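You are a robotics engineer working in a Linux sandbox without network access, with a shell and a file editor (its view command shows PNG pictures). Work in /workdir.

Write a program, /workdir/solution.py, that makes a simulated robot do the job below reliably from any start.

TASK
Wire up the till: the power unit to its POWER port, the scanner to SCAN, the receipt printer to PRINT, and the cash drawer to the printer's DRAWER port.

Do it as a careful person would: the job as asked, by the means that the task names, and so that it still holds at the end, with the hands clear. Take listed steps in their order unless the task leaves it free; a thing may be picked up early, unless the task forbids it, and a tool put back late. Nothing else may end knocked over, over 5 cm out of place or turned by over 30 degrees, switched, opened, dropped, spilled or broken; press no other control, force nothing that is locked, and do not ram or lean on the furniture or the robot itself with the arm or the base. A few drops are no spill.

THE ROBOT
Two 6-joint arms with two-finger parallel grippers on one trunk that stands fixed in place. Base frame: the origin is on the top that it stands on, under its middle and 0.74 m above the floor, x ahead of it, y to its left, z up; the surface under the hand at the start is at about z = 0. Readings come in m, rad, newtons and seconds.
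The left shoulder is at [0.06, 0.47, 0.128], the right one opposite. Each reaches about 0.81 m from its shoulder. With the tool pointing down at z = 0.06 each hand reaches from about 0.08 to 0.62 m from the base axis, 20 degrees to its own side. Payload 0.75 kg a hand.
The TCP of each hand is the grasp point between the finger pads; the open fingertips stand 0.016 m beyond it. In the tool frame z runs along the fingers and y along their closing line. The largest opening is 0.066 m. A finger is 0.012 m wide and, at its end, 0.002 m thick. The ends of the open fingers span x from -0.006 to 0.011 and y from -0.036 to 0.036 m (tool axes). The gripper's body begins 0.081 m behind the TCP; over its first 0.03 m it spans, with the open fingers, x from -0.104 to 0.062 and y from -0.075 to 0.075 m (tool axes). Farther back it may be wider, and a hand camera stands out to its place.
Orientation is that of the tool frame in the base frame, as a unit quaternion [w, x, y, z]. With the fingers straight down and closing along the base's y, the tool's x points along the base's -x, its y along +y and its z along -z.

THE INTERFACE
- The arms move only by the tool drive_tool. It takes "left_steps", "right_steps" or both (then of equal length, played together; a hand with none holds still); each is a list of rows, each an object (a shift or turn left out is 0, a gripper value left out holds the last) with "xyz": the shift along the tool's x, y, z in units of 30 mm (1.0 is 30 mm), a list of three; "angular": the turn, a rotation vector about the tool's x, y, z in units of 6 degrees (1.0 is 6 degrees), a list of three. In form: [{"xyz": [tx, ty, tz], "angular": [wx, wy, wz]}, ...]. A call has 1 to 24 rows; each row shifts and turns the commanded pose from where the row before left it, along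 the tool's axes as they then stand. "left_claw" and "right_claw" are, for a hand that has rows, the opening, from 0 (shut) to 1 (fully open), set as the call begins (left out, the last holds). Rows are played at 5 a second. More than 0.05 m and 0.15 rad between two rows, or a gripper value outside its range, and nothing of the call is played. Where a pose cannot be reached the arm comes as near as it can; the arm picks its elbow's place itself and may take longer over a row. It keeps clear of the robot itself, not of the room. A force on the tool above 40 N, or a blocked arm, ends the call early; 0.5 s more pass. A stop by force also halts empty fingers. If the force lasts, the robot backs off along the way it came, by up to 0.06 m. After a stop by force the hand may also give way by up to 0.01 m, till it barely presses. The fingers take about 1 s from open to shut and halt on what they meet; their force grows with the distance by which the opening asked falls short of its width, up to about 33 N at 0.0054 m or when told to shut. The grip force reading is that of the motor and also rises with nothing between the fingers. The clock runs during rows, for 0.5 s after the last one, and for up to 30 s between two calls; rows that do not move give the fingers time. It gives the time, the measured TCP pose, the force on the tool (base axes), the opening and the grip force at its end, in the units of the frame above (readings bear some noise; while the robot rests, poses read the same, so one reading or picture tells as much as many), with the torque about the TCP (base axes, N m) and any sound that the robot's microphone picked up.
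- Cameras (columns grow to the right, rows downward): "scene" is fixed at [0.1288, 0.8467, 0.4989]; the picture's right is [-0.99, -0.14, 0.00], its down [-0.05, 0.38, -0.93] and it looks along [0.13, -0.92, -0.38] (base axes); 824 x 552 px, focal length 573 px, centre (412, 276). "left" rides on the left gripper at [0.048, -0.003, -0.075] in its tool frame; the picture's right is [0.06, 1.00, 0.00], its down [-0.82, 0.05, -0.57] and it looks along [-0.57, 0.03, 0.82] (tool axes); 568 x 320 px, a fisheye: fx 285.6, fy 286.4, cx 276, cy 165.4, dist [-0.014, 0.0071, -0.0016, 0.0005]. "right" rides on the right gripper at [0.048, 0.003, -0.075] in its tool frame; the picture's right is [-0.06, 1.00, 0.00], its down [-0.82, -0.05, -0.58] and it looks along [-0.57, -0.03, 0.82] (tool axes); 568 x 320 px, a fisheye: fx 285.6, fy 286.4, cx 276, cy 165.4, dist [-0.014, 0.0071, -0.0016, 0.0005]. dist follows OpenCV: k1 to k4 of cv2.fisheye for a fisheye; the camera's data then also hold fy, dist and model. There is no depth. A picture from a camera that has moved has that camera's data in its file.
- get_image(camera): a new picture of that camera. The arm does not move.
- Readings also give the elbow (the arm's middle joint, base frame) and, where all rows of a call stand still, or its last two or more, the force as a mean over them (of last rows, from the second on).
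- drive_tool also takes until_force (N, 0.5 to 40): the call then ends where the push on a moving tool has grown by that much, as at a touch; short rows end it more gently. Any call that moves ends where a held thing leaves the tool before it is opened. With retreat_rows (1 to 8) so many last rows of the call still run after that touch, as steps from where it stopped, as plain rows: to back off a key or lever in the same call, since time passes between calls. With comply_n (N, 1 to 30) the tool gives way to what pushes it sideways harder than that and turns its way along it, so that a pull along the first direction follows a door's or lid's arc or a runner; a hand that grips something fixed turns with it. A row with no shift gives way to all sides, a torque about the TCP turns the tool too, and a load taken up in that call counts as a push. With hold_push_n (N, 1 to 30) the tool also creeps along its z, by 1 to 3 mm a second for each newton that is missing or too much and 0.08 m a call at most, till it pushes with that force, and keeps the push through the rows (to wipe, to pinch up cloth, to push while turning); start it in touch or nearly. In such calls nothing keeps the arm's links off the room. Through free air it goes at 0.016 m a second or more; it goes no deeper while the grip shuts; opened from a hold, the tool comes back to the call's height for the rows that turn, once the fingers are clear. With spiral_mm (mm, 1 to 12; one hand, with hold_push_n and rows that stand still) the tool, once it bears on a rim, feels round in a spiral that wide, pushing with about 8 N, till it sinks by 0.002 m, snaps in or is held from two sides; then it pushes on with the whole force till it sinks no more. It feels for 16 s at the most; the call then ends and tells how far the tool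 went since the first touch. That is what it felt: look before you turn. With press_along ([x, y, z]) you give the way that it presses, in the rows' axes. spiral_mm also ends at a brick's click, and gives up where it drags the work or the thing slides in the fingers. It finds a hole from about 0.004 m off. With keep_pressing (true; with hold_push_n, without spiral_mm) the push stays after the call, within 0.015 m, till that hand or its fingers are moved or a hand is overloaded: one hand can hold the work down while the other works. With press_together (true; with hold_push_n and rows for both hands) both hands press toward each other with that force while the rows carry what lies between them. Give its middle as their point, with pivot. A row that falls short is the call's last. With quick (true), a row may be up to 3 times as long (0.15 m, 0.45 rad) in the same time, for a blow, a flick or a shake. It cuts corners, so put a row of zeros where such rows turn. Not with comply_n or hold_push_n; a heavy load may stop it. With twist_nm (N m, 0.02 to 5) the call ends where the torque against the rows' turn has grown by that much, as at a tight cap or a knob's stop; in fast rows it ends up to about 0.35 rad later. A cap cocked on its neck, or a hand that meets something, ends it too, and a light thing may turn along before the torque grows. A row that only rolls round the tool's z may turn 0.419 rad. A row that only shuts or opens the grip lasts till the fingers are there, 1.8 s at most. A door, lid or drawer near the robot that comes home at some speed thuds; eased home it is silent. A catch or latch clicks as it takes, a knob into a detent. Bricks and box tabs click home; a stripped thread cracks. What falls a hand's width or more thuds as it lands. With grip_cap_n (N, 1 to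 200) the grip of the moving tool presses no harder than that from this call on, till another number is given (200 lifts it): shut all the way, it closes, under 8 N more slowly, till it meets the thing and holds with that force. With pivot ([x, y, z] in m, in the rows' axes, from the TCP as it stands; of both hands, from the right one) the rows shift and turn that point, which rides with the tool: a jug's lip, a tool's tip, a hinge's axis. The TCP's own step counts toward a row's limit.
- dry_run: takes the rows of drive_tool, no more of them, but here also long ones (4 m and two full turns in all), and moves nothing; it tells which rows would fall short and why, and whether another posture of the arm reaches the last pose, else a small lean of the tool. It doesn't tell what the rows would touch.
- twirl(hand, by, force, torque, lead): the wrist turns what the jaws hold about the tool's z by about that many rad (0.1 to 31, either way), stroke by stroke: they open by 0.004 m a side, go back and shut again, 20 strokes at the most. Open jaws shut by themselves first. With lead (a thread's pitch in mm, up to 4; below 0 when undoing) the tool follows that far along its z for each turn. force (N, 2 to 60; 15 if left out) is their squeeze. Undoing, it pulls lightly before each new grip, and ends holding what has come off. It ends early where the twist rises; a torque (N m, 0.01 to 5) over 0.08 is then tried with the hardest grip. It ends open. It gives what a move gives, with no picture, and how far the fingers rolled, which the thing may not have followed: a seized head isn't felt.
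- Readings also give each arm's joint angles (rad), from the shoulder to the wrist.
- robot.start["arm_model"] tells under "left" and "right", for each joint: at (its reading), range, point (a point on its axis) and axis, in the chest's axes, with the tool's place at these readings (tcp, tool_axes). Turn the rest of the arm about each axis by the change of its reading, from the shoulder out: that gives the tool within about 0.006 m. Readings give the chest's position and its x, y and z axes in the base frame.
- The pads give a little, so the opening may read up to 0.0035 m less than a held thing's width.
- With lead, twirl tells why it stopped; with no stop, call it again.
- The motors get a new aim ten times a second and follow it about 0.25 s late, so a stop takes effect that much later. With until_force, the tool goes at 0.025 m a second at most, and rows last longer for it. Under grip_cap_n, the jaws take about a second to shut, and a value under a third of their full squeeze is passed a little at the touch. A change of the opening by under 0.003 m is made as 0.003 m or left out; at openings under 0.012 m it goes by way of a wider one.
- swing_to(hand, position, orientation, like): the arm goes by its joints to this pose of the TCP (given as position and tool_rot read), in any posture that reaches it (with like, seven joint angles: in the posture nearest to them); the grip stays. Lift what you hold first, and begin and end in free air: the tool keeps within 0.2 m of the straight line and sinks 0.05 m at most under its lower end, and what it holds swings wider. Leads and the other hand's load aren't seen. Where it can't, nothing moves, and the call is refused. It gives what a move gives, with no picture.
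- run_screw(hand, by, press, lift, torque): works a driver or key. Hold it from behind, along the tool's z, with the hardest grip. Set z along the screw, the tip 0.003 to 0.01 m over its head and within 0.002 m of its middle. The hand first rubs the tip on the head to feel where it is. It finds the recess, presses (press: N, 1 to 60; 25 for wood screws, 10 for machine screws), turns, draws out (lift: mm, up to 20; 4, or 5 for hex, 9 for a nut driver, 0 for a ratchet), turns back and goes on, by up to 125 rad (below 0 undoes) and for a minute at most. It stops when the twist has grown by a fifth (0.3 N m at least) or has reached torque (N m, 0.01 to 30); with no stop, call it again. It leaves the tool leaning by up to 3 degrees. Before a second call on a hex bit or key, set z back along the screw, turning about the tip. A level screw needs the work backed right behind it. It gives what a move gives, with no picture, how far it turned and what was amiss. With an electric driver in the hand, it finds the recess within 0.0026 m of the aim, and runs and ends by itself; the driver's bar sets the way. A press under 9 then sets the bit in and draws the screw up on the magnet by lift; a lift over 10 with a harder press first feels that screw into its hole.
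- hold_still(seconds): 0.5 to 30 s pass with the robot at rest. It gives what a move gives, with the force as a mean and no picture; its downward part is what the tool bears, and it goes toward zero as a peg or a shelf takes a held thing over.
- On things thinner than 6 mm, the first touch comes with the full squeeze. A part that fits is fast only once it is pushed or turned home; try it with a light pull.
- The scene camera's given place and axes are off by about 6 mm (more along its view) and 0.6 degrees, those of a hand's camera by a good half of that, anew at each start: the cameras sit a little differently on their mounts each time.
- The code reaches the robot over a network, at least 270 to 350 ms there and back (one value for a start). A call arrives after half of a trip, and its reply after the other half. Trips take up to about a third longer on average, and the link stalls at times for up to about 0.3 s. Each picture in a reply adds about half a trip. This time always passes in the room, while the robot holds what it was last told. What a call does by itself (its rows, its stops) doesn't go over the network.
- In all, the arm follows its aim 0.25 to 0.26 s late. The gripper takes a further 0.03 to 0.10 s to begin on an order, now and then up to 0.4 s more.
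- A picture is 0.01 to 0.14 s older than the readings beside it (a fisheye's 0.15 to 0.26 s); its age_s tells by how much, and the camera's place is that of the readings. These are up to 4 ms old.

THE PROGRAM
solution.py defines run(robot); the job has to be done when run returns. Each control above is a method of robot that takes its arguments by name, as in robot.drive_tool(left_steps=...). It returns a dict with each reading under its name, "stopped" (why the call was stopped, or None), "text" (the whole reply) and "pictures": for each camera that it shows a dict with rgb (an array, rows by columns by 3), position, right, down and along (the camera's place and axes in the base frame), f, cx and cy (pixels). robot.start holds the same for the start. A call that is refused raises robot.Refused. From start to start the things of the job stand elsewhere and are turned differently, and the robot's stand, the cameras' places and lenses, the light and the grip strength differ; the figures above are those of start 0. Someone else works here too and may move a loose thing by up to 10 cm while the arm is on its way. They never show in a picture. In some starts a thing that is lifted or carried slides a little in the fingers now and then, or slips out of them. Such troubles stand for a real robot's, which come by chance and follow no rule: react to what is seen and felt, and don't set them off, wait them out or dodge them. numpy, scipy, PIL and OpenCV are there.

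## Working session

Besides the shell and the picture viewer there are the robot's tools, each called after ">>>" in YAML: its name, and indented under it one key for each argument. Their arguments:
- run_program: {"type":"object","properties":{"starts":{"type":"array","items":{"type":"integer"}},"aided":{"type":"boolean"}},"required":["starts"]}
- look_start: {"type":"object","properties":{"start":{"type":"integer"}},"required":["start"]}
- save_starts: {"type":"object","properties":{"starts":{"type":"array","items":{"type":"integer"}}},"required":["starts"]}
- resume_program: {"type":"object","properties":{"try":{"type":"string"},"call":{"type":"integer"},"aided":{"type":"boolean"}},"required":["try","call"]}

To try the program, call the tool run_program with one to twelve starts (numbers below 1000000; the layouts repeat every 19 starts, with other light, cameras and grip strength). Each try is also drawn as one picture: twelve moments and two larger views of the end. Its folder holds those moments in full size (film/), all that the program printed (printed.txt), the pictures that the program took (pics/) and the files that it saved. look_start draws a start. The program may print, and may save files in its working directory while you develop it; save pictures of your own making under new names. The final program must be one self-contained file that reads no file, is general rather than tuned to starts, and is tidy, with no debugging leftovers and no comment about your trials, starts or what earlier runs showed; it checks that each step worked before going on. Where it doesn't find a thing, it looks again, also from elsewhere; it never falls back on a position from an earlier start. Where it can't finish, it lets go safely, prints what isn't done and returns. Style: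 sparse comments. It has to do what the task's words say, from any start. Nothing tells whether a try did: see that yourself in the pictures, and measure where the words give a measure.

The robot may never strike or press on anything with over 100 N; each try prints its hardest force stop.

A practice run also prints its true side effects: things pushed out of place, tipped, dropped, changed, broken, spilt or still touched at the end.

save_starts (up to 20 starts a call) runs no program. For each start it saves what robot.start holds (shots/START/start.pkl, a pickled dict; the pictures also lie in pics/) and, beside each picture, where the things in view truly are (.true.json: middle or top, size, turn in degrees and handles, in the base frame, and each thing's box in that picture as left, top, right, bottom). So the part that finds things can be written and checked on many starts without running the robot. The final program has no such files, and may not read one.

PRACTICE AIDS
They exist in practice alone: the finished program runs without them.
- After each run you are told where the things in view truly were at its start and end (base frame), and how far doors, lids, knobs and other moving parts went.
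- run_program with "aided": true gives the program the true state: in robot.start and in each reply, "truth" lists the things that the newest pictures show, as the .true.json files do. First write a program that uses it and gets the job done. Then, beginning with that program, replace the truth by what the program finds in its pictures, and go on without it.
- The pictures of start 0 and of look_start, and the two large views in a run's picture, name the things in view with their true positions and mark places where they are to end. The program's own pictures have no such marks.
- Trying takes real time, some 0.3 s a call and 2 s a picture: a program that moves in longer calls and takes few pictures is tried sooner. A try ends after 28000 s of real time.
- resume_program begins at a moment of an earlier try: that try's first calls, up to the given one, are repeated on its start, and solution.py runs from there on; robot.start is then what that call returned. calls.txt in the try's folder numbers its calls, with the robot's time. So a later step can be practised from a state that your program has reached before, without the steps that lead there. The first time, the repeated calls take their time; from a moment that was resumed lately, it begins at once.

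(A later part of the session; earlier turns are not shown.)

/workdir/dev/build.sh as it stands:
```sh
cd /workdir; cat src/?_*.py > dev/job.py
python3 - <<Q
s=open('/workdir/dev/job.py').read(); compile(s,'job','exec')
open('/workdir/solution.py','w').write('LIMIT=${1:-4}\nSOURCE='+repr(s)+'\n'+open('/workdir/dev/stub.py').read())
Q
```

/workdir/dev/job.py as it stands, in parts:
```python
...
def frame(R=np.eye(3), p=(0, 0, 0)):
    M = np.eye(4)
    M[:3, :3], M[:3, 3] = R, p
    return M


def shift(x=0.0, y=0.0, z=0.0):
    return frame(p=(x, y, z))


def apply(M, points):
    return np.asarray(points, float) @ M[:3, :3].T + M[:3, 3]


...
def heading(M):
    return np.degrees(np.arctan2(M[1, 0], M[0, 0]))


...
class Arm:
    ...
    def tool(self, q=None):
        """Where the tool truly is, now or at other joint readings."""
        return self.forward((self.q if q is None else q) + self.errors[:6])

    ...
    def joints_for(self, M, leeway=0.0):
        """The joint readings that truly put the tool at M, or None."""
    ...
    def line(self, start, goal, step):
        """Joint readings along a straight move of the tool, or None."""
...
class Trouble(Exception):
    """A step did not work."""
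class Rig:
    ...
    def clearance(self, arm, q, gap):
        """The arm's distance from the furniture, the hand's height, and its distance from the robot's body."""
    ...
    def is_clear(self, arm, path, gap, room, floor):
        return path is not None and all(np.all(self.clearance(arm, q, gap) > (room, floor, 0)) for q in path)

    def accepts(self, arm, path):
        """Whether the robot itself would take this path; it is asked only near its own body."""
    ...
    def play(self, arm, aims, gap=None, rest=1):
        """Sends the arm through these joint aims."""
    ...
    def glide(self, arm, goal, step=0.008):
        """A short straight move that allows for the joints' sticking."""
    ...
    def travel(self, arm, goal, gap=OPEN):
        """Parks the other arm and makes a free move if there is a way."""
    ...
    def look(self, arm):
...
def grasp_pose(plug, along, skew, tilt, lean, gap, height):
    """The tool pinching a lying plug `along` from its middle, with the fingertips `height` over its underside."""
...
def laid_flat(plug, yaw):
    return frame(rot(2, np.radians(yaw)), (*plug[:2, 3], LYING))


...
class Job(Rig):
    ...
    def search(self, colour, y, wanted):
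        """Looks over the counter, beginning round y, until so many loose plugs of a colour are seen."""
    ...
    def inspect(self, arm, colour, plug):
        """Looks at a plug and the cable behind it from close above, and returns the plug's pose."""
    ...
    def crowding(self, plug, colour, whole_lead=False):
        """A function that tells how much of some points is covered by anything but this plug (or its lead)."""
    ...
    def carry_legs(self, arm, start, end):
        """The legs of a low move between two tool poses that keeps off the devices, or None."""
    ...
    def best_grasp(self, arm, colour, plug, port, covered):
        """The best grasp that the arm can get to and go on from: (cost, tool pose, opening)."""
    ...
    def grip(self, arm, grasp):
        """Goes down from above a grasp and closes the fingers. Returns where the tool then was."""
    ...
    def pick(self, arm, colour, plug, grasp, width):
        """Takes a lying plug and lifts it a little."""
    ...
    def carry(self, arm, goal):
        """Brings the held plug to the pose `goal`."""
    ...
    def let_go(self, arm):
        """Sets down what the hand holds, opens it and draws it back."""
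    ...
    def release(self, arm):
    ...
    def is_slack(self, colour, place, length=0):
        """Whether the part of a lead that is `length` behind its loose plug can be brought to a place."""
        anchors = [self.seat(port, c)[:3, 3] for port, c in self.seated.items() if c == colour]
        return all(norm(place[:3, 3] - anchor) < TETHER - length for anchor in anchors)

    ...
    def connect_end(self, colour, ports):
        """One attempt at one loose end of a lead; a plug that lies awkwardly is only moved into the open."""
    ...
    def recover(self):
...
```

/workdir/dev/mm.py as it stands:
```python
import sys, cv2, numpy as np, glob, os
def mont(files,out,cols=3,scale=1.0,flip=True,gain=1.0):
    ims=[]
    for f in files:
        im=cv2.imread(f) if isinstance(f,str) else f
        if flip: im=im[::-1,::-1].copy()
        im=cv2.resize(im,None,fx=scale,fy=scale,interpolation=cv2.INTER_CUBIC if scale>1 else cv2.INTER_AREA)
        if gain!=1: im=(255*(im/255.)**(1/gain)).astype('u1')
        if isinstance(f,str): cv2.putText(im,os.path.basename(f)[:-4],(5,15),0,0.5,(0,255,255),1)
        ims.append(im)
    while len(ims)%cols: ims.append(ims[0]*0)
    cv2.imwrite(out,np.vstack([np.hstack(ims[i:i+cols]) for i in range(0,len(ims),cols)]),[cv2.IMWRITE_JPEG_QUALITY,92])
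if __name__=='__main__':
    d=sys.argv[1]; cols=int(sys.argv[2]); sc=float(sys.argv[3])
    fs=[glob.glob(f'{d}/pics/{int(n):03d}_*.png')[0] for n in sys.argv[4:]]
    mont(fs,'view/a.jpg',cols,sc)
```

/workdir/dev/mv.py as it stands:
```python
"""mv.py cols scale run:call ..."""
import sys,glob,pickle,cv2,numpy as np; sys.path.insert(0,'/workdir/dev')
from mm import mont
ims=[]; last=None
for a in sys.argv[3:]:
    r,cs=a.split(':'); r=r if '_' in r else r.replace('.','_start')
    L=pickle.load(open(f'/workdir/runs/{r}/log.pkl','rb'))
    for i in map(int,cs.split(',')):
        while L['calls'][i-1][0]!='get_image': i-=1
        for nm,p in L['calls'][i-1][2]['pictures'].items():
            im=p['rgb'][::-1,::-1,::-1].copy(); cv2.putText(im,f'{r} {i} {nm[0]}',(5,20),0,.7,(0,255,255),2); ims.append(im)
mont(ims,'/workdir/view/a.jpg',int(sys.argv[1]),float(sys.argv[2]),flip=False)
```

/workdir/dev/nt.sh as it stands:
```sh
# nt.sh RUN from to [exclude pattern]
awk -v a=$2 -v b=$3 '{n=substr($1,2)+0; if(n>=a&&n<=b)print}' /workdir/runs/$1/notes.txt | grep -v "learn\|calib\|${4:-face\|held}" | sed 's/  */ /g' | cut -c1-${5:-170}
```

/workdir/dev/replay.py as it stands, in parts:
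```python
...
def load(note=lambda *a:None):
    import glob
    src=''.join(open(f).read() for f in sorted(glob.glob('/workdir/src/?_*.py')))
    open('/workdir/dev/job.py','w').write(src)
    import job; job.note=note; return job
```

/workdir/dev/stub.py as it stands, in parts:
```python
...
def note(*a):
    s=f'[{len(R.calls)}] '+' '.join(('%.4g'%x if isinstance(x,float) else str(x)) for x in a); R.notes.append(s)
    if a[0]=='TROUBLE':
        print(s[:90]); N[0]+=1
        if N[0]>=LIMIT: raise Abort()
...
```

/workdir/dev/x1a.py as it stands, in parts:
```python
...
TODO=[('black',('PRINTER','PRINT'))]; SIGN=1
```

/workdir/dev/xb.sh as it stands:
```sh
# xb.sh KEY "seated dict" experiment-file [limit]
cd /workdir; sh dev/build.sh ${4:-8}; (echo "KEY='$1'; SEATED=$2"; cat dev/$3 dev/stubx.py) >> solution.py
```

```bash
cd /workdir/dev && python3 mv.py 4 0.7 037.189:50,59,65,67,69,80,95,97,99,118,132,134,136,175,177,179,222,237,239,241,296,307,326,45
```

```text
(no output)
```

View /workdir/view/a.jpg

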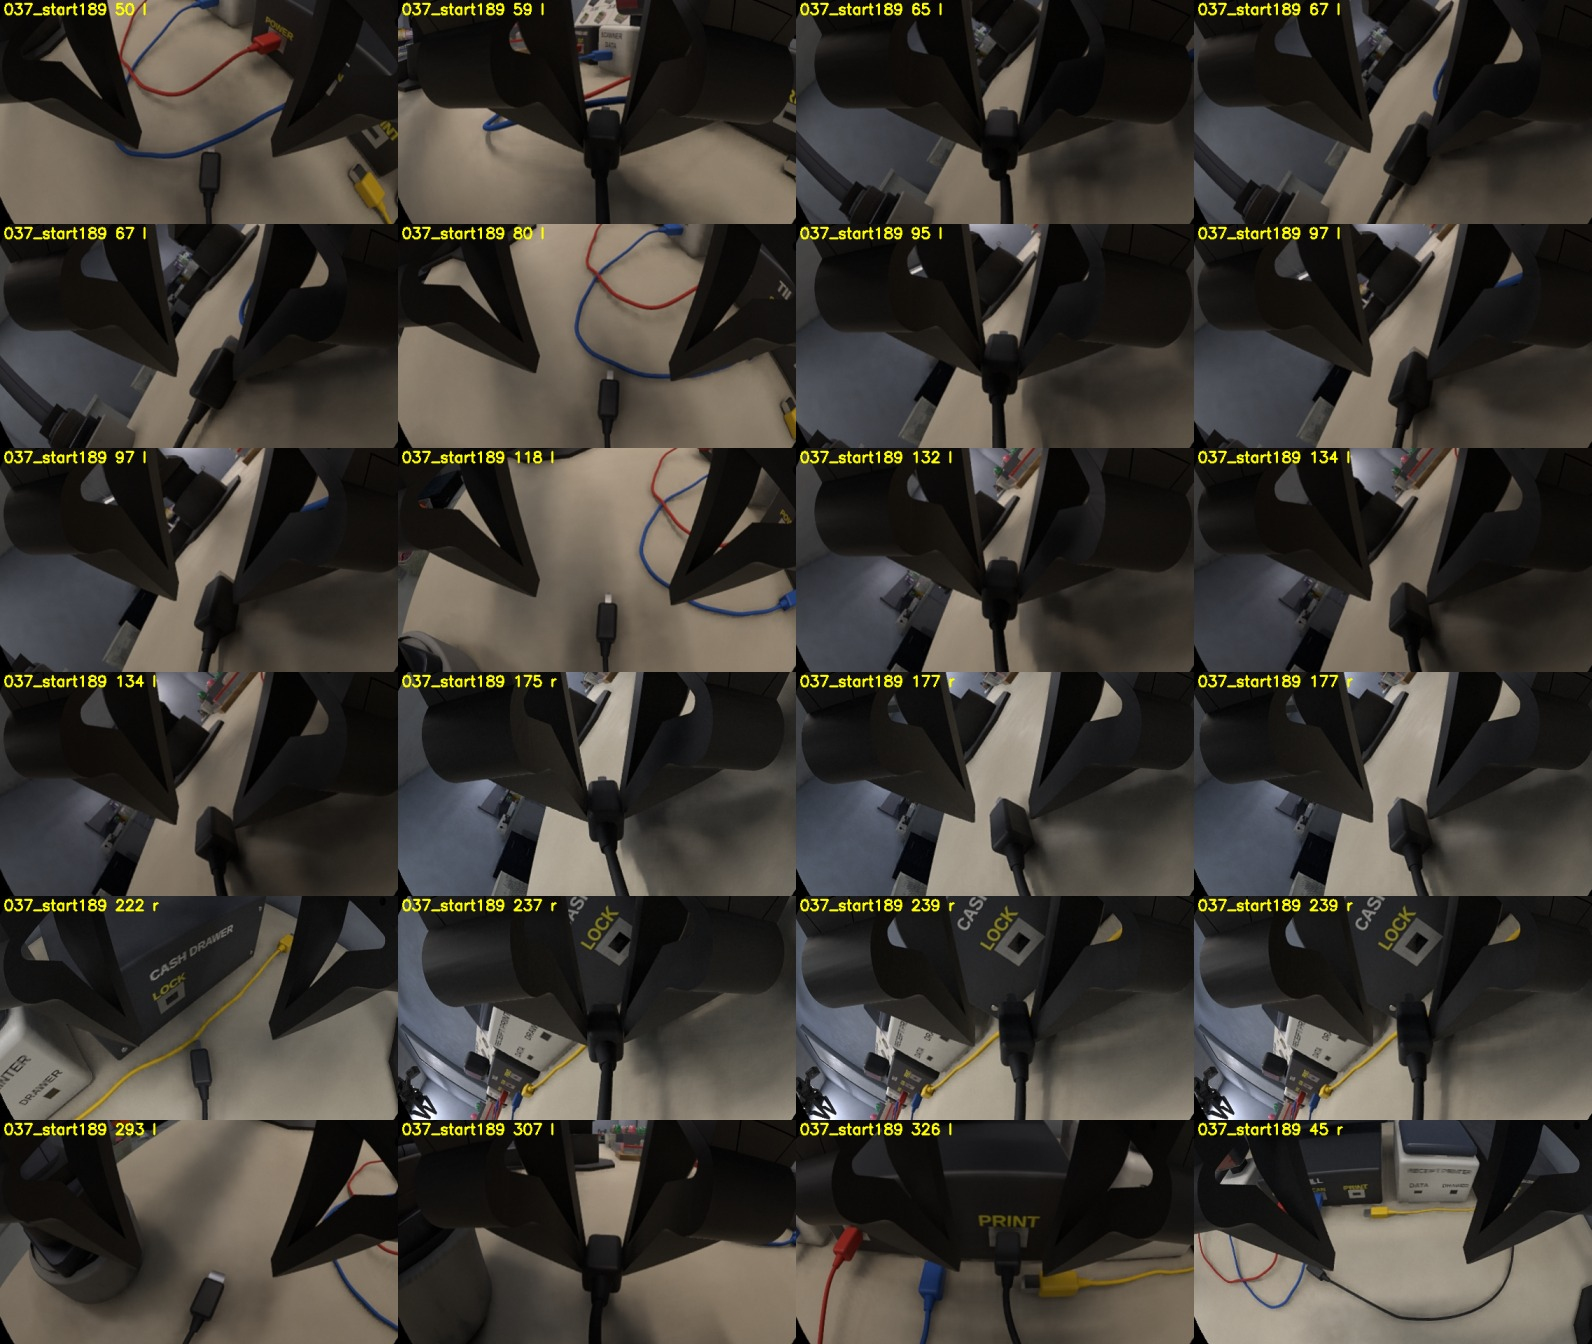

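```bash
cd /workdir/dev && cat > x2.py <<'EOF'
import itertools
def stops_for(job,arm,plug,side):
    stem=laid_flat(plug,heading(plug))@shift(-0.024)
    stops=[grasp_pose(stem,0,0,TILT,lean*side,0.014,h) for lean,h in ((A,0),(A,0.012),(B,0.012),(B,0.001))]
    stops=[stops[0]@shift(z=-0.045)]+stops+[stops[-1]@shift(z=-0.045)]
    legs=[arm.line(P,Q,0.01) for P,Q in zip(stops,stops[1:])]
    if all(job.is_clear(arm,leg,0.014,ROOM,-0.01) for leg in legs) and job.accepts(arm,sum(legs,[])): return stops
def roll_over(job,G,arm,colour,sign):
    globals().update({k:G[k] for k in 'shift laid_flat heading frame rot inv apply HULL tool_numbers grasp_pose norm Trouble'.split()})
    plug=arm.tool()@arm.held
    steps=itertools.product(np.arange(-0.15,0.1,0.03),np.arange(-0.15,0.16,0.03),(0,25,-25,50,-50,75,-75))
    spots=sorted([(10*np.hypot(x,y)+abs(t)/40,shift(x,y)@laid_flat(plug,heading(plug)+t)) for x,y,t in steps],key=lambda s:s[0])
    for cost,spot in spots:
        if job.is_slack(colour,spot) and any(stops_for(job,a,spot,sign) for a in job.arms) and job.carry_legs(arm,arm.tool(arm.aim),shift(z=0.012)@spot@inv(arm.held)):
            note('SPOT',cost,spot[:3,3]*1000,heading(spot)); job.carry(arm,shift(z=0.012)@spot); break
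    else: raise Trouble('no spot')
    job.let_go(arm)
    plug=job.inspect(arm,colour,spot)
    note('plug',plug[:3,3]*1000,heading(plug))
    for a in job.arms:
        stops=stops_for(job,a,plug,sign)
        if stops and job.travel(a,stops[0],0.014):
            job.look(a)
            job.grip(a,stops[1]); job.look(a)
            for s in stops[2:5]: job.glide(a,s); note('rolling',a.gap,a.force)
            job.look(a)
            job.play(a,[],0.014,rest=3); job.look(a)
            job.glide(a,stops[5]); job.look(a)
            return
    raise Trouble('no roll')
def experiment(job,G):
    for colour,ports in TODO:
      job.tried,job.pinched=[],[]; sign=SIGN
      for k in range(TRIES):
        missing=[p for p in ports if p not in job.seated]
        if not missing: break
        try: job.connect_end(colour,missing)
        except G['Trouble'] as t:
            note('trouble',t)
            for arm in job.arms:
                if arm.held is not None and 0.013<arm.gap<0.015:
                    try: roll_over(job,G,arm,colour,sign); sign=-sign
                    except G['Trouble'] as t: note('trouble',t)
            job.recover()
    print(job.seated)
TILT,A,B,ROOM,TRIES=10,-30,48,0.04,5
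EOF
(cat x2.py; echo "TODO=[('black',('PRINTER','PRINT'))]; SIGN=1") > x1a.py; sh xb.sh 189 "dict(OUT='red',POWER='red',SCANNER='blue',SCAN='blue')" x1a.py
```

```text
(no output)
```

>>> resume_program:
  try: "036_start189"
  call: 237

```text
start 189: the program ran to its end; ended at 913 s after 267 calls; force stops 0; side effects: none; picture: runs/038_start189/film.png
truly, at the start (base frame, m): red lead middle [0.306, 0.09, 0.004]; red plug middle [0.287, 0.311, 0.008], turned -6.0 degrees; red plug middle [0.354, -0.129, 0.008], turned -176.0 degrees; yellow lead middle [0.361, -0.259, 0.003]; yellow plug middle [0.358, -0.033, 0.008], turned 1.0 degrees; yellow plug middle [0.364, -0.485, 0.008], turned -179.0 degrees; blue lead middle [0.324, 0.097, 0.003]; blue plug middle [0.347, 0.317, 0.008], turned 0.0 degrees; blue plug middle [0.31, -0.124, 0.008], turned -171.0 degrees; black lead middle [0.321, -0.13, 0.004]; black plug middle [0.346, 0.093, 0.008], turned -6.0 degrees; black plug middle [0.295, -0.353, 0.008], turned 172.0 degrees
truly, at the end (base frame, m): red lead middle [0.267, 0.249, 0.015]; red plug middle [0.366, 0.385, 0.032], turned -90.0 degrees; red plug middle [0.367, 0.145, 0.032], turned -89.0 degrees; yellow lead middle [0.361, -0.259, 0.003]; yellow plug middle [0.359, -0.033, 0.008], turned 0.0 degrees; yellow plug middle [0.364, -0.485, 0.008], turned -179.0 degrees; blue lead middle [0.256, 0.163, 0.015]; blue plug middle [0.367, 0.27, 0.032], turned -89.0 degrees; blue plug middle [0.367, 0.075, 0.032], turned -89.0 degrees; black lead middle [0.116, -0.137, 0.005]; black plug middle [0.204, 0.006, 0.008], turned 117.0 degrees; black plug middle [0.24, -0.229, 0.008], turned 97.0 degrees; front fence middle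 [0.338, 0.594, 0.029], turned 0.0 degrees; lane divider middle [0.368, 0.642, 0.038], turned -90.0 degrees; fittings block middle [0.338, 0.642, 0.01], turned -90.0 degrees; lane divider middle [0.368, 0.69, 0.038], turned -90.0 degrees
{'OUT': 'red', 'POWER': 'red', 'SCANNER': 'blue', 'SCAN': 'blue'}
```

```bash
cd /workdir/dev && sh nt.sh 038_start189 0 900 'face\|held\|tip\|press' 150
```

```text
[10] options [(6.2, 'l', [0.253, 0.064], 57, 'PRINT'), (6.6, 'r', [0.253, 0.064], 57, 'PRINT'), (25.4, 'l', [0.335, -0.282], -11, 'PRINTER'), (14.4, '
[15] grasp black PRINT left [253.5 65.4 7.2] 57.03 0 [57. 32. 0.]
[18] hover [ 0.6 -0.5 0.4 -4.4 -10.9 0.8] 0.8341
[21] descent [-1.3 -0.3 0.3] [ 0.5 -7.9 -3. ]
[22] gap 0.0138
[24] hold 3 0 0.0138 0
[24] trouble the fingers do not hold the plug alone and squarely
[24] SPOT 0.6 [193.8 67.4 7.5] 57.05
[34] plug [194.2 68.7 7.3] 57.26
[42] descent [-1. -0. 2.] [-2. 2.5 4.8]
[43] descent [-1.2 0.1 2. ] [-3.2 -0.4 7.2]
[44] gap 0.0073
[46] rolling 0.0073 [-0.5 0.8 -3.1]
[48] rolling 0.007 [-0.4 1.2 1.9]
[49] rolling 0.007 [ 0. -1.7 3.9]
[58] options [(6.8, 'l', [0.189, 0.071], 61, 'PRINT'), (7.2, 'r', [0.189, 0.071], 61, 'PRINT'), (23.7, 'l', [0.335, -0.282], -10, 'PRINTER'), (12.6, '
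[63] grasp black PRINT left [190.3 71.6 7.2] 61.39 0.568 [61.4 32. 0. ]
[66] hover [ 0.6 -0.4 0.5 -0.9 -16.5 3. ] 0.8341
[69] descent [-0.4 -0.2 0.1] [ 0. -7.1 -2. ]
[70] gap 0.0138
[72] hold 17 0 0.0138 0.005639
[72] trouble the fingers do not hold the plug alone and squarely
[97] SPOT 1.574 [224.1 -12. 7.5] 36.91
[107] plug [217.4 -12.3 7.2] 29.59
[114] descent [-0.1 -0.9 2. ] [-1.5 -6.6 3.5]
[115] descent [-0.1 -0.4 2. ] [ -3.3 -10.1 8.6]
[116] gap 0.007
[118] rolling 0.007 [ 0.1 1.1 -3.1]
[120] rolling 0.007 [-0.4 -8.2 0.1]
[121] rolling 0.007 [-0.8 -7.2 2.3]
[130] options [(5.9, 'l', [0.22, -0.016], 30, 'PRINT'), (5.1, 'r', [0.22, -0.016], 30, 'PRINT'), (18.5, 'l', [0.335, -0.282], -11, 'PRINTER'), (7.0, '
[134] grasp black PRINT right [220.7 -15.5 8.6] 29.86 0.03119 [29.9 32. 0. ]
[137] hover [ 1.7 -1.5 -0.4 6.3 -16.5 1.2] 0.8177
[140] descent [0.2 0.1 1.1] [-0.7 -4.2 1.6]
[141] descent [0.5 0.4 1.2] [-0.4 -3.9 1.2]
[142] gap 0.0138
[144] hold 15 0 0.0138 0.006681
[144] trouble the fingers do not hold the plug alone and squarely
[144] SPOT 0.3 [197.8 -11.9 7.5] 29.95
[154] plug [190.6 -18.1 8. ] 31.16
[160] descent [0.2 0.8 2.3] [ 0.3 3.5 -1. ]
[161] descent [0.6 1.1 2.3] [-0.4 6.7 1.3]
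[162] gap 0.0073
[164] rolling 0.0073 [-0.4 -0.6 -2.5]
[166] rolling 0.0073 [-0.9 -0.4 1.5]
[167] rolling 0.0073 [ 0.1 -0.1 2.3]
[176] options [(5.5, 'l', [0.179, -0.006], 37, 'PRINT'), (5.9, 'r', [0.179, -0.006], 37, 'PRINT'), (18.9, 'l', [0.335, -0.282], -10, 'PRINTER'), (7.8,
[181] grasp black PRINT left [180.6 -4.8 7.5] 37.23 0.3014 [37.2 32. 0. ]
[184] hover [ 1.1 0. 0.4 5.3 -16.1 -5.6] 0.85
[187] descent [1. 0. 0.4] [ 0.8 -9.6 -1.6]
[188] gap 0.0138
[190] hold 7 0 0.0138 0
[190] trouble the fingers do not hold the plug alone and squarely
[193] SPOT 0.3 [212.3 -5. 7.5] 37.21
[203] plug [211. -4.4 7.1] 34.82
[210] descent [1.1 0.7 2.2] [-3. -7.6 6.7]
[211] descent [1.2 1.3 2.1] [-1.9 -8.7 9.3]
[212] gap 0.007
[214] rolling 0.007 [ 0.8 1. -2.1]
[216] rolling 0.007 [ 0.5 -8.7 0.9]
[217] rolling 0.007 [ 0. -0.2 0.9]
[226] options [(13.3, 'l', [0.215, -0.008], 37, 'PRINT'), (13.3, 'r', [0.215, -0.008], 37, 'PRINT'), (20.4, 'l', [0.336, -0.282], -10, 'PRINTER'), (9.
[230] grasp black PRINTER right [ 335.5 -279.3 7.1] -10.5 0.1703 [-10.5 32. 0. ]
[233] hover [ 2.7 -1.6 -0.3 -3.1 -27.6 -5.4] 0.8149
[236] descent [-1.2 -0.5 -0.6] [-0.4 -0.3 2. ]
[237] gap 0.0138
[239] hold 7 0 0.0138 0
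[239] trouble the fingers do not hold the plug alone and squarely
[239] SPOT 1.707 [ 248.1 -223.3 7.5] 14.19
[249] plug [ 245.5 -225. 7.1] 14.01
[255] descent [-0.3 1.5 1.5] [-3.3 3.4 11.6]
[256] descent [-0.4 1.5 1.5] [-4.1 2.9 13.6]
[257] gap 0.0068
[259] rolling 0.0068 [-0.5 -0.4 -3.2]
[261] rolling 0.0068 [-0.6 0.6 2.9]
[262] rolling 0.0068 [0.1 1. 1.1]
```

```bash
cd /workdir/dev && python3 mv.py 6 0.47 038.189:39,45,50,52,54,63,111,117,122,124,126,134,157,163,168,170,172,181,207,213,218,220,222,226,252,258,263,265,267,267
```

```text
(no output)
```

View /workdir/view/a.jpg

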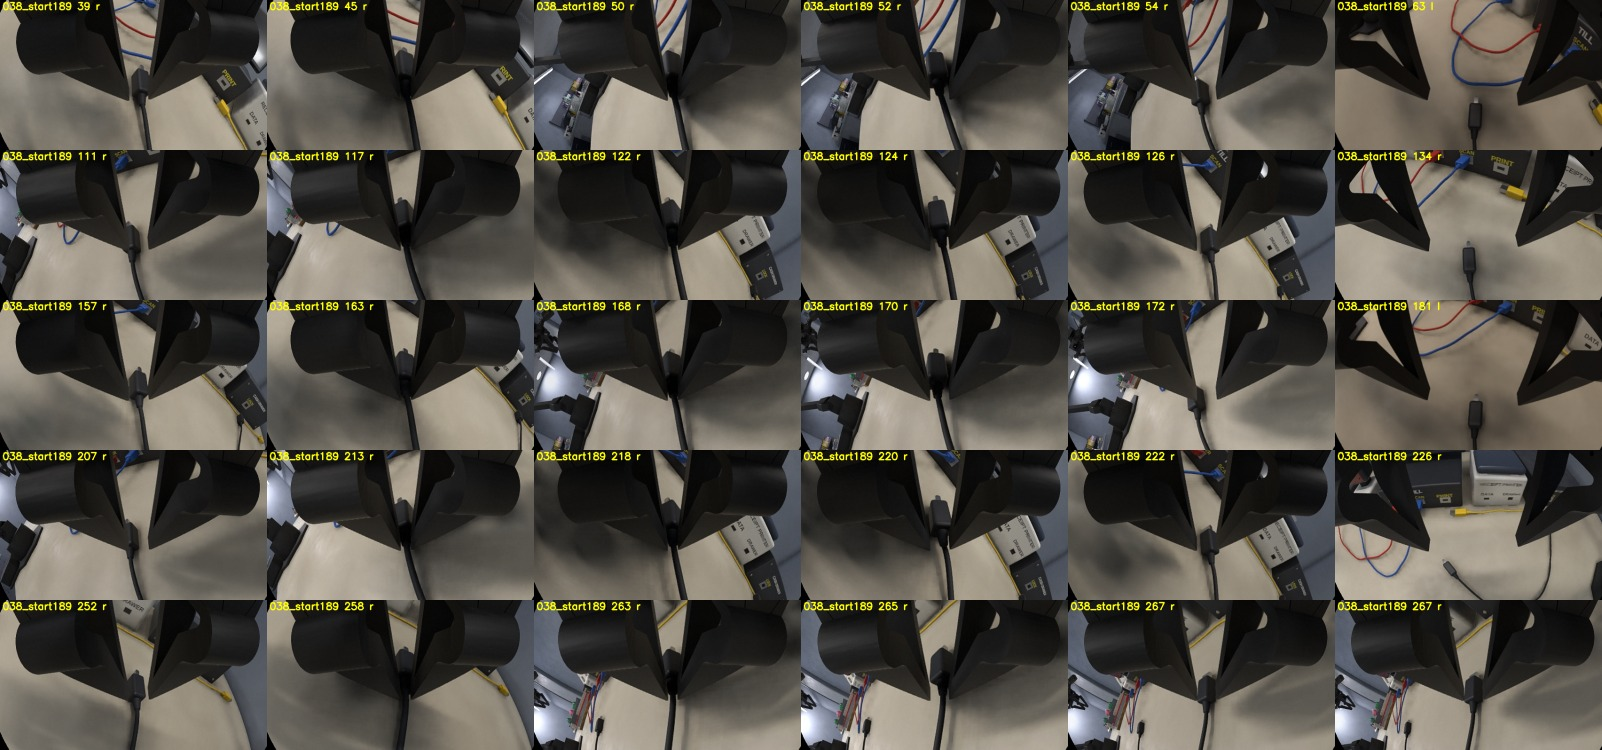

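```bash
cd /workdir/dev && cat > x3.py <<'EOF'
def side_grab(job,G,colour,pick,arms=None):
    plugs=job.search(colour,0.0,2); plug=max(plugs,key=pick)
    for arm in arms or job.arms:
        try:
            plug=job.inspect(arm,colour,plug)
            cost,grasp,width=job.best_grasp(arm,colour,plug,None,job.crowding(plug,colour))
            if grasp is None: continue
            job.pick(arm,colour,plug,grasp,width); job.tried=[]
            note('GRAB',plug[:3,3]*1000,heading(plug),'FLAT' if arm.gap>0.015 else 'SIDE'); return arm
        except Trouble as t: note('trouble',t); job.recover()
def scene(job): job.robot.get_image(camera='scene'); note('scene')
def stem_roll(job,G,colour,plug,sign,wait=0):
    for a in job.arms:
        stops=stops_for(job,a,plug,sign)
        if stops and job.travel(a,stops[0],0.014):
            job.grip(a,stops[1])
            for s in stops[2:5]: job.glide(a,s)
            scene(job)
            for k in range(wait): job.robot.hold_still(seconds=30)
            job.look(a)
            job.play(a,[],0.014,rest=3); job.look(a)
            job.glide(a,stops[5]); job.look(a); note('rolled',sign,wait)
            return
    note('no roll')
def experiment(job,G):
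    globals().update({k:G[k] for k in 'shift laid_flat heading frame rot inv apply HULL tool_numbers grasp_pose norm Trouble'.split()})
    arm=side_grab(job,G,'black',lambda M:M[1,3])
    spot=laid_flat(shift(0.19,0.07),57); job.carry(arm,shift(z=0.012)@spot); job.let_go(arm)
    plug=job.inspect(arm,'black',spot); stem_roll(job,G,'black',plug,1,3)
    arm=side_grab(job,G,'black',lambda M:M[1,3])
    spot=laid_flat(shift(0.17,0.24),100); job.carry(arm,shift(z=0.012)@spot); job.let_go(arm); scene(job)
    arm=side_grab(job,G,'black',lambda M:-M[1,3],[job.right]); job.let_go(arm)
    arm=side_grab(job,G,'black',lambda M:M[1,3])
    spot=laid_flat(shift(0.17,0.25),90); job.carry(arm,shift(z=0.012)@spot); job.let_go(arm); scene(job)
    plug=job.inspect(arm,'black',spot); stem_roll(job,G,'black',plug,1)
    arm=side_grab(job,G,'black',lambda M:M[1,3]); job.let_go(arm)
    arm=side_grab(job,G,'black',lambda M:-M[1,3],[job.right]); job.let_go(arm)
EOF
cat x2.py x3.py > x1a.py; sh xb.sh 189 "dict(OUT='red',POWER='red',SCANNER='blue',SCAN='blue')" x1a.py
```

```text
(no output)
```

>>> resume_program:
  try: "036_start189"
  call: 237

```text
start 189: the program ran to its end; ended at 850 s after 168 calls; force stops 0; side effects: none; picture: runs/039_start189/film.png
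truly, at the start (base frame, m): red lead middle [0.306, 0.09, 0.004]; red plug middle [0.287, 0.311, 0.008], turned -6.0 degrees; red plug middle [0.354, -0.129, 0.008], turned -176.0 degrees; yellow lead middle [0.361, -0.259, 0.003]; yellow plug middle [0.358, -0.033, 0.008], turned 1.0 degrees; yellow plug middle [0.364, -0.485, 0.008], turned -179.0 degrees; blue lead middle [0.324, 0.097, 0.003]; blue plug middle [0.347, 0.317, 0.008], turned 0.0 degrees; blue plug middle [0.31, -0.124, 0.008], turned -171.0 degrees; black lead middle [0.321, -0.13, 0.004]; black plug middle [0.346, 0.093, 0.008], turned -6.0 degrees; black plug middle [0.295, -0.353, 0.008], turned 172.0 degrees
truly, at the end (base frame, m): red lead middle [0.267, 0.249, 0.015]; red plug middle [0.366, 0.385, 0.032], turned -90.0 degrees; red plug middle [0.367, 0.145, 0.032], turned -89.0 degrees; yellow lead middle [0.361, -0.259, 0.003]; yellow plug middle [0.359, -0.033, 0.008], turned 0.0 degrees; yellow plug middle [0.364, -0.485, 0.008], turned -179.0 degrees; blue lead middle [0.256, 0.163, 0.015]; blue plug middle [0.367, 0.27, 0.032], turned -89.0 degrees; blue plug middle [0.367, 0.075, 0.032], turned -89.0 degrees; black lead middle [0.216, 0.034, 0.005]; black plug middle [0.168, 0.249, 0.009], turned -118.0 degrees; black plug middle [0.291, -0.177, 0.009], turned 89.0 degrees; front fence middle [0.338, 0.594, 0.029], turned 0.0 degrees; lane divider middle [0.368, 0.642, 0.038], turned -90.0 degrees; fittings block middle [0.338, 0.642, 0.01], turned -90.0 degrees; lane divider middle [0.368, 0.69, 0.038], turned -90.0 degrees
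```

```bash
cd /workdir/dev && sh nt.sh 039_start189 0 900 'face\|held\|tip\|press\|descent\|hover' 150
```

```text
[22] gap 0.0138
[23] GRAB [253.6 65.3 6.9] 57.14 SIDE
[42] gap 0.0073
[47] scene
[55] rolled 1 3
[71] gap 0.0138
[72] GRAB [181.1 78.2 7. ] 67.44 SIDE
[79] scene
[95] gap 0.0138
[96] GRAB [ 297.7 -189.8 7.5] -71.77 SIDE
[115] gap 0.0138
[116] GRAB [167.9 237.9 6.7] 96.24 SIDE
[123] scene
[127] no roll
[143] gap 0.0138
[144] GRAB [168.8 251.1 6.8] 88.27 SIDE
[164] gap 0.0138
[165] GRAB [ 295.1 -175.6 7.5] -69.99 SIDE
```

```bash
cd /workdir/dev && python3 - <<'EOF'
import pickle,cv2,numpy as np
L=pickle.load(open('/workdir/runs/039_start189/log.pkl','rb'))
ims=[]
for i,(n,k,c) in enumerate(L['calls']):
    if n=='get_image' and (k['camera']=='scene' or i+1 in (51,53,55,86,88,82)):
        im=c['pictures'][k['camera']]['rgb'][...,::-1].copy()
        if k['camera']!='scene': im=im[::-1,::-1]
        im=cv2.resize((255*(im/255)**.75).astype('u1'),(780,480)); cv2.putText(im,str(i+1),(5,24),0,.9,(0,255,255),2); ims.append(im)
while len(ims)%2: ims.append(ims[0]*0)
cv2.imwrite('/workdir/view/a.jpg',np.vstack([np.hstack(ims[i:i+2]) for i in range(0,len(ims),2)])); print(len(ims))
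EOF
```

```text
8
```

View /workdir/view/a.jpg

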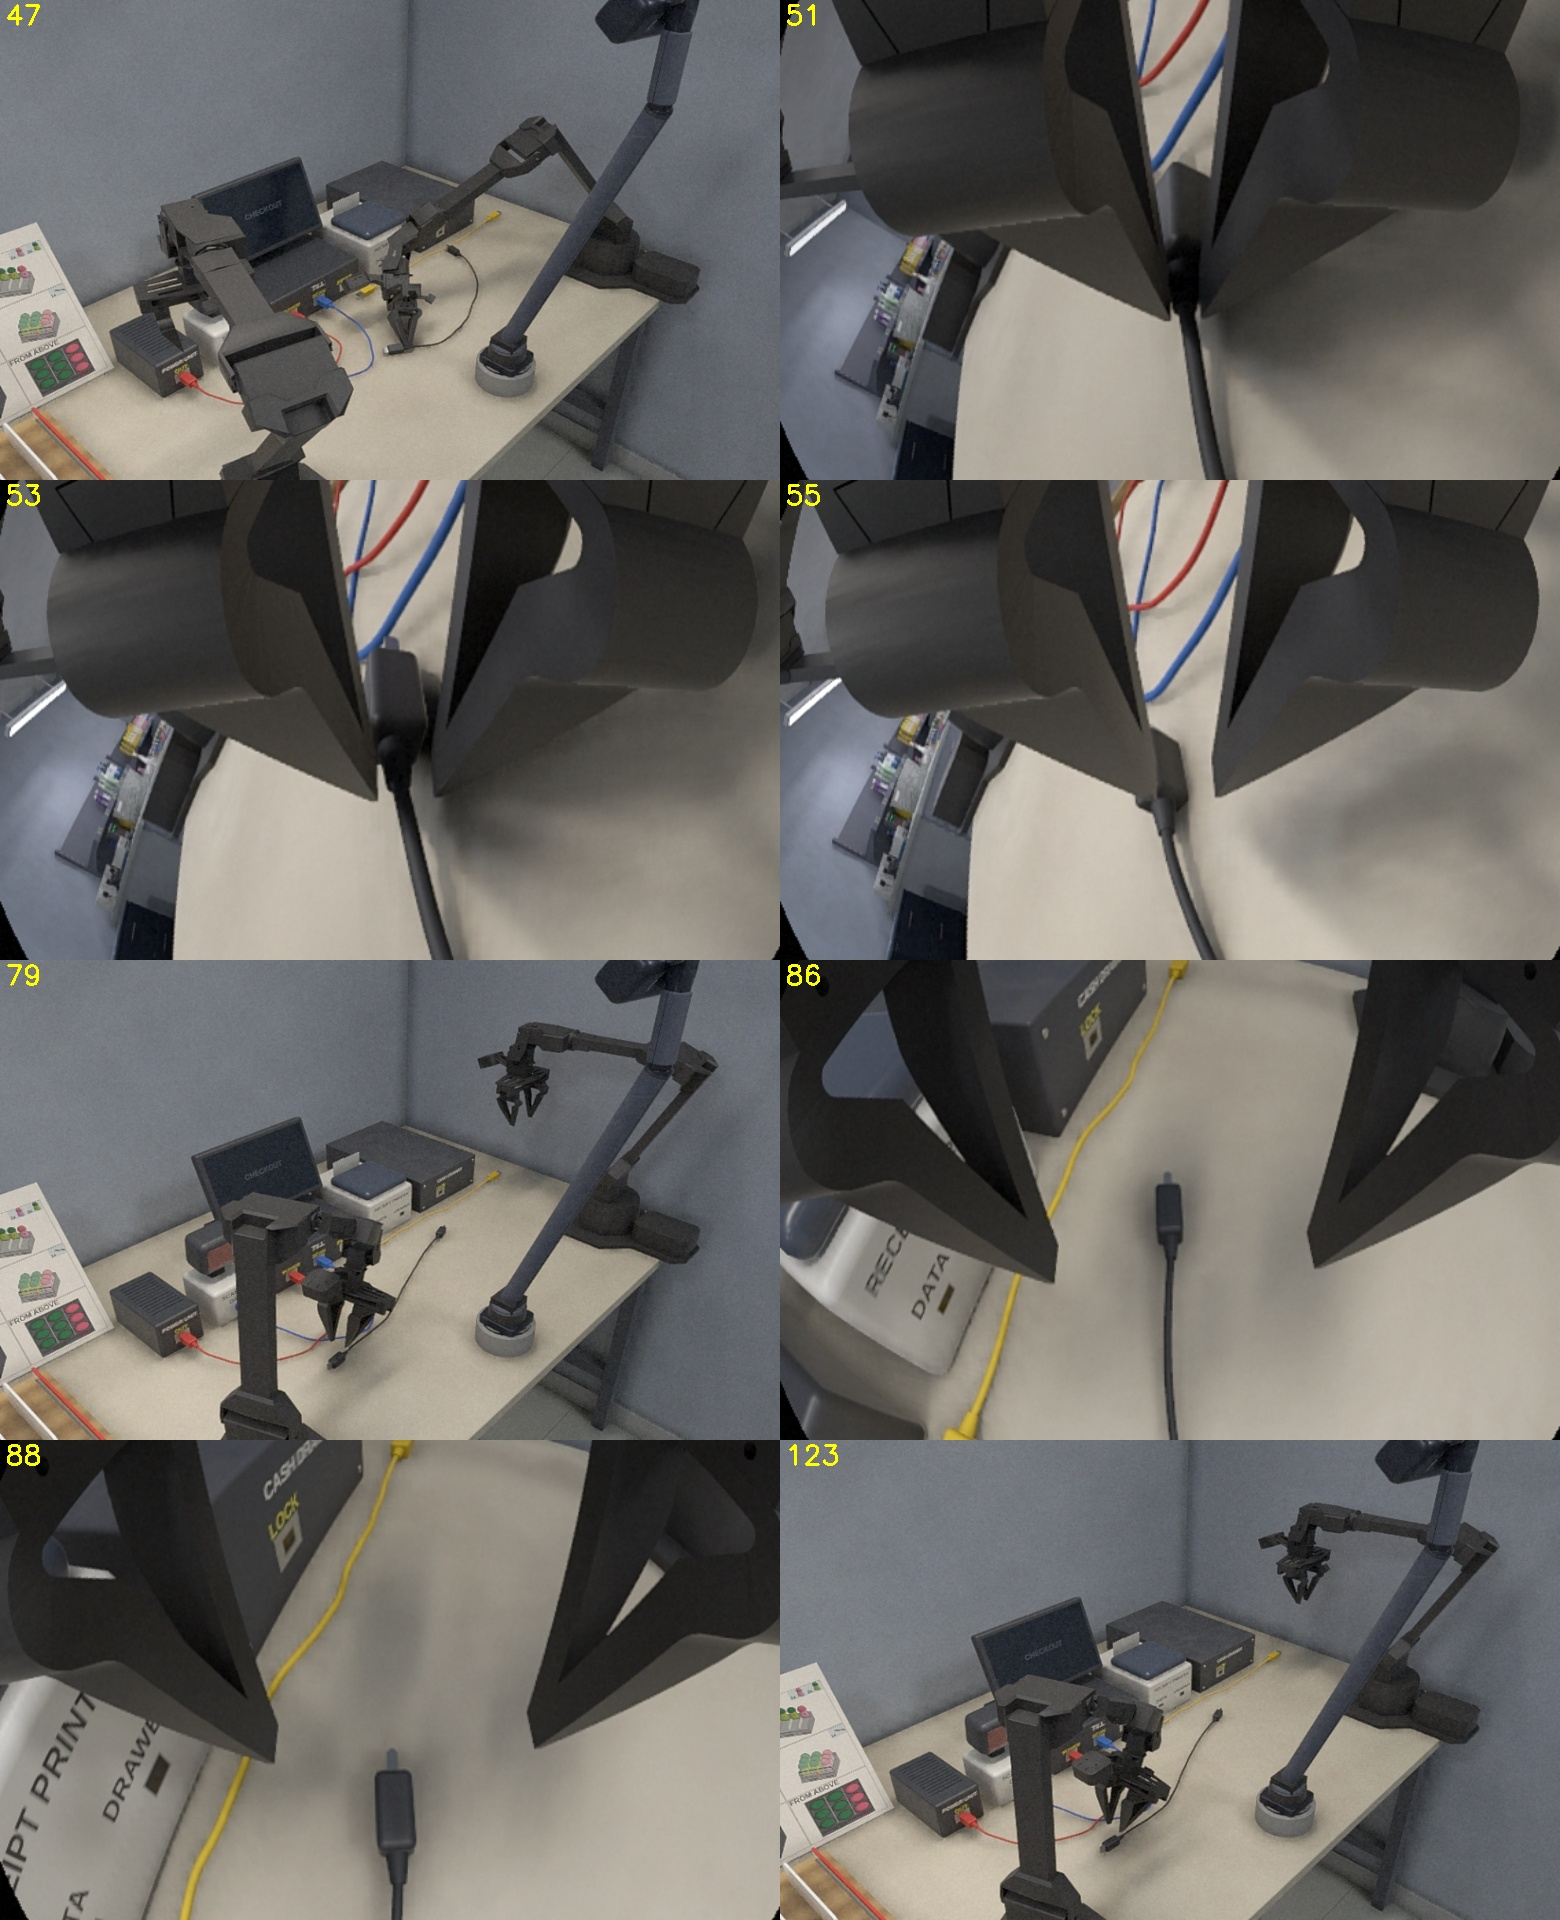

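```bash
cd /workdir/dev && cat > x4.py <<'EOF'
def over_roll(job,G,arm,colour,L,H,far,drag):
    plug=arm.tool()@arm.held; note('far',far)
    steps=itertools.product(np.arange(-0.18,0.1,0.03),np.arange(-0.18,0.19,0.03),(0,20,-20,40,-40),(1,-1))
    spots=[]
    for x,y,t,side in steps:
        p=plug[:2,3]+(x,y); d=p-far; bearing=np.degrees(np.arctan2(d[1],d[0]))
        spots.append((30*abs(norm(d)-drag)+3*np.hypot(x,y)+abs(t)/40,shift(x,y)@laid_flat(plug,bearing+t),side))
    for cost,spot,side in sorted(spots,key=lambda s:s[0]):
        if not job.is_slack(colour,spot): continue
        way=np.vstack([np.linspace(a,b,8) for a,b in (((0.02,0),(H,0.5)),((H,0.5),(H,L)),((H,L),(0.025,0.95)))])
        path=[arm.joints_for(shift(z=z)@spot@frame(rot(0,side*a))@inv(arm.held)) for z,a in way]
        if any(q is None for q in path) or abs(np.diff(path,axis=0)).max()>0.6: continue
        if job.is_clear(arm,path,0.027,0.04,0.004) and job.accepts(arm,path) and job.carry_legs(arm,arm.tool(arm.aim),shift(z=0.02)@spot@inv(arm.held)):
            note('SPOT',cost,spot[:3,3]*1000,heading(spot),side); job.carry(arm,shift(z=0.02)@spot)
            job.play(arm,path[:16],rest=3); scene(job); job.play(arm,path[16:]); break
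    else: note('no spot')
    lowest=min(apply(arm.tool()@arm.held,HULL)[:,2].min(),job.clearance(arm,arm.q,0.027)[1])
    job.glide(arm,shift(z=0.002-lowest)@arm.tool())
    note('down',(arm.tool()@arm.held)[:3,3]*1000,arm.force)
    job.release(arm)
def experiment(job,G):
    globals().update({k:G[k] for k in 'shift laid_flat heading frame rot inv apply HULL tool_numbers grasp_pose norm Trouble'.split()})
    for L,H,drag in ((1.6,0.1,0.42),(1.9,0.14,0.42),(2.2,0.2,0.4),(1.9,0.14,0.42),(1.9,0.14,0.42)):
        far=min(job.search('black',-0.1,2),key=lambda M:M[1,3])[:2,3]
        arm=side_grab(job,G,'black',lambda M:M[1,3])
        note('try',L,H,drag)
        over_roll(job,G,arm,'black',L,H,far,drag)
    arm=side_grab(job,G,'black',lambda M:M[1,3]); job.let_go(arm)
EOF
cat x2.py x3.py x4.py > x1a.py; sh xb.sh 189 "dict(OUT='red',POWER='red',SCANNER='blue',SCAN='blue')" x1a.py
```

```text
(no output)
```

>>> resume_program:
  try: "036_start189"
  call: 237

```text
start 189: the program ran to its end; ended at 762 s after 148 calls; force stops 0; side effects: none; picture: runs/040_start189/film.png
truly, at the start (base frame, m): red lead middle [0.306, 0.09, 0.004]; red plug middle [0.287, 0.311, 0.008], turned -6.0 degrees; red plug middle [0.354, -0.129, 0.008], turned -176.0 degrees; yellow lead middle [0.361, -0.259, 0.003]; yellow plug middle [0.358, -0.033, 0.008], turned 1.0 degrees; yellow plug middle [0.364, -0.485, 0.008], turned -179.0 degrees; blue lead middle [0.324, 0.097, 0.003]; blue plug middle [0.347, 0.317, 0.008], turned 0.0 degrees; blue plug middle [0.31, -0.124, 0.008], turned -171.0 degrees; black lead middle [0.321, -0.13, 0.004]; black plug middle [0.346, 0.093, 0.008], turned -6.0 degrees; black plug middle [0.295, -0.353, 0.008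], turned 172.0 degrees
truly, at the end (base frame, m): red lead middle [0.267, 0.249, 0.015]; red plug middle [0.366, 0.385, 0.032], turned -90.0 degrees; red plug middle [0.367, 0.145, 0.032], turned -89.0 degrees; yellow lead middle [0.361, -0.259, 0.003]; yellow plug middle [0.359, -0.033, 0.008], turned 0.0 degrees; yellow plug middle [0.364, -0.485, 0.008], turned -179.0 degrees; blue lead middle [0.256, 0.164, 0.015]; blue plug middle [0.367, 0.27, 0.031], turned -90.0 degrees; blue plug middle [0.367, 0.075, 0.032], turned -90.0 degrees; black lead middle [0.212, -0.131, 0.005]; black plug middle [0.256, 0.063, 0.009], turned -151.0 degrees; black plug middle [0.329, -0.281, 0.009], turned 93.0 degrees
```

```bash
cd /workdir/dev && sh nt.sh 040_start189 0 900 'face\|held\|tip\|press\|descent\|hover' 150
```

```text
[27] gap 0.0138
[28] GRAB [253.6 65.3 7.2] 57.29 SIDE
[28] try 1.6 0.1 0.42
[28] far [ 0.3 -0.3]
[28] no spot
[29] down [254.3 66.6 10.7] [ 0. -0.8 2.3]
[52] gap 0.0138
[53] GRAB [254.1 65.9 7.5] 55.35 SIDE
[53] try 1.9 0.14 0.42
[53] far [ 0.3 -0.3]
[53] no spot
[54] down [256.2 67.4 11.1] [-0.2 -1. 1.4]
[75] gap 0.0138
[76] GRAB [257. 66.1 7.4] 54.67 SIDE
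[76] try 2.2 0.2 0.4
[76] far [ 0.3 -0.3]
[76] no spot
[77] down [258.2 65.9 9.8] [-0.1 -1.6 2.1]
[100] gap 0.0138
[101] GRAB [257.2 64.8 7.3] 52.57 SIDE
[101] try 1.9 0.14 0.42
[101] far [ 0.3 -0.3]
[101] no spot
[102] down [258.1 66.3 10.6] [ 0.6 -1.1 2.4]
[123] gap 0.0138
[124] GRAB [257.4 65.9 7. ] 51.69 SIDE
[124] try 1.9 0.14 0.42
[124] far [ 0.3 -0.3]
[124] no spot
[125] down [259.4 66.2 10.4] [-0.1 -1.6 1.7]
[144] gap 0.0138
[145] GRAB [258.7 66. 7.3] 50.61 SIDE
```

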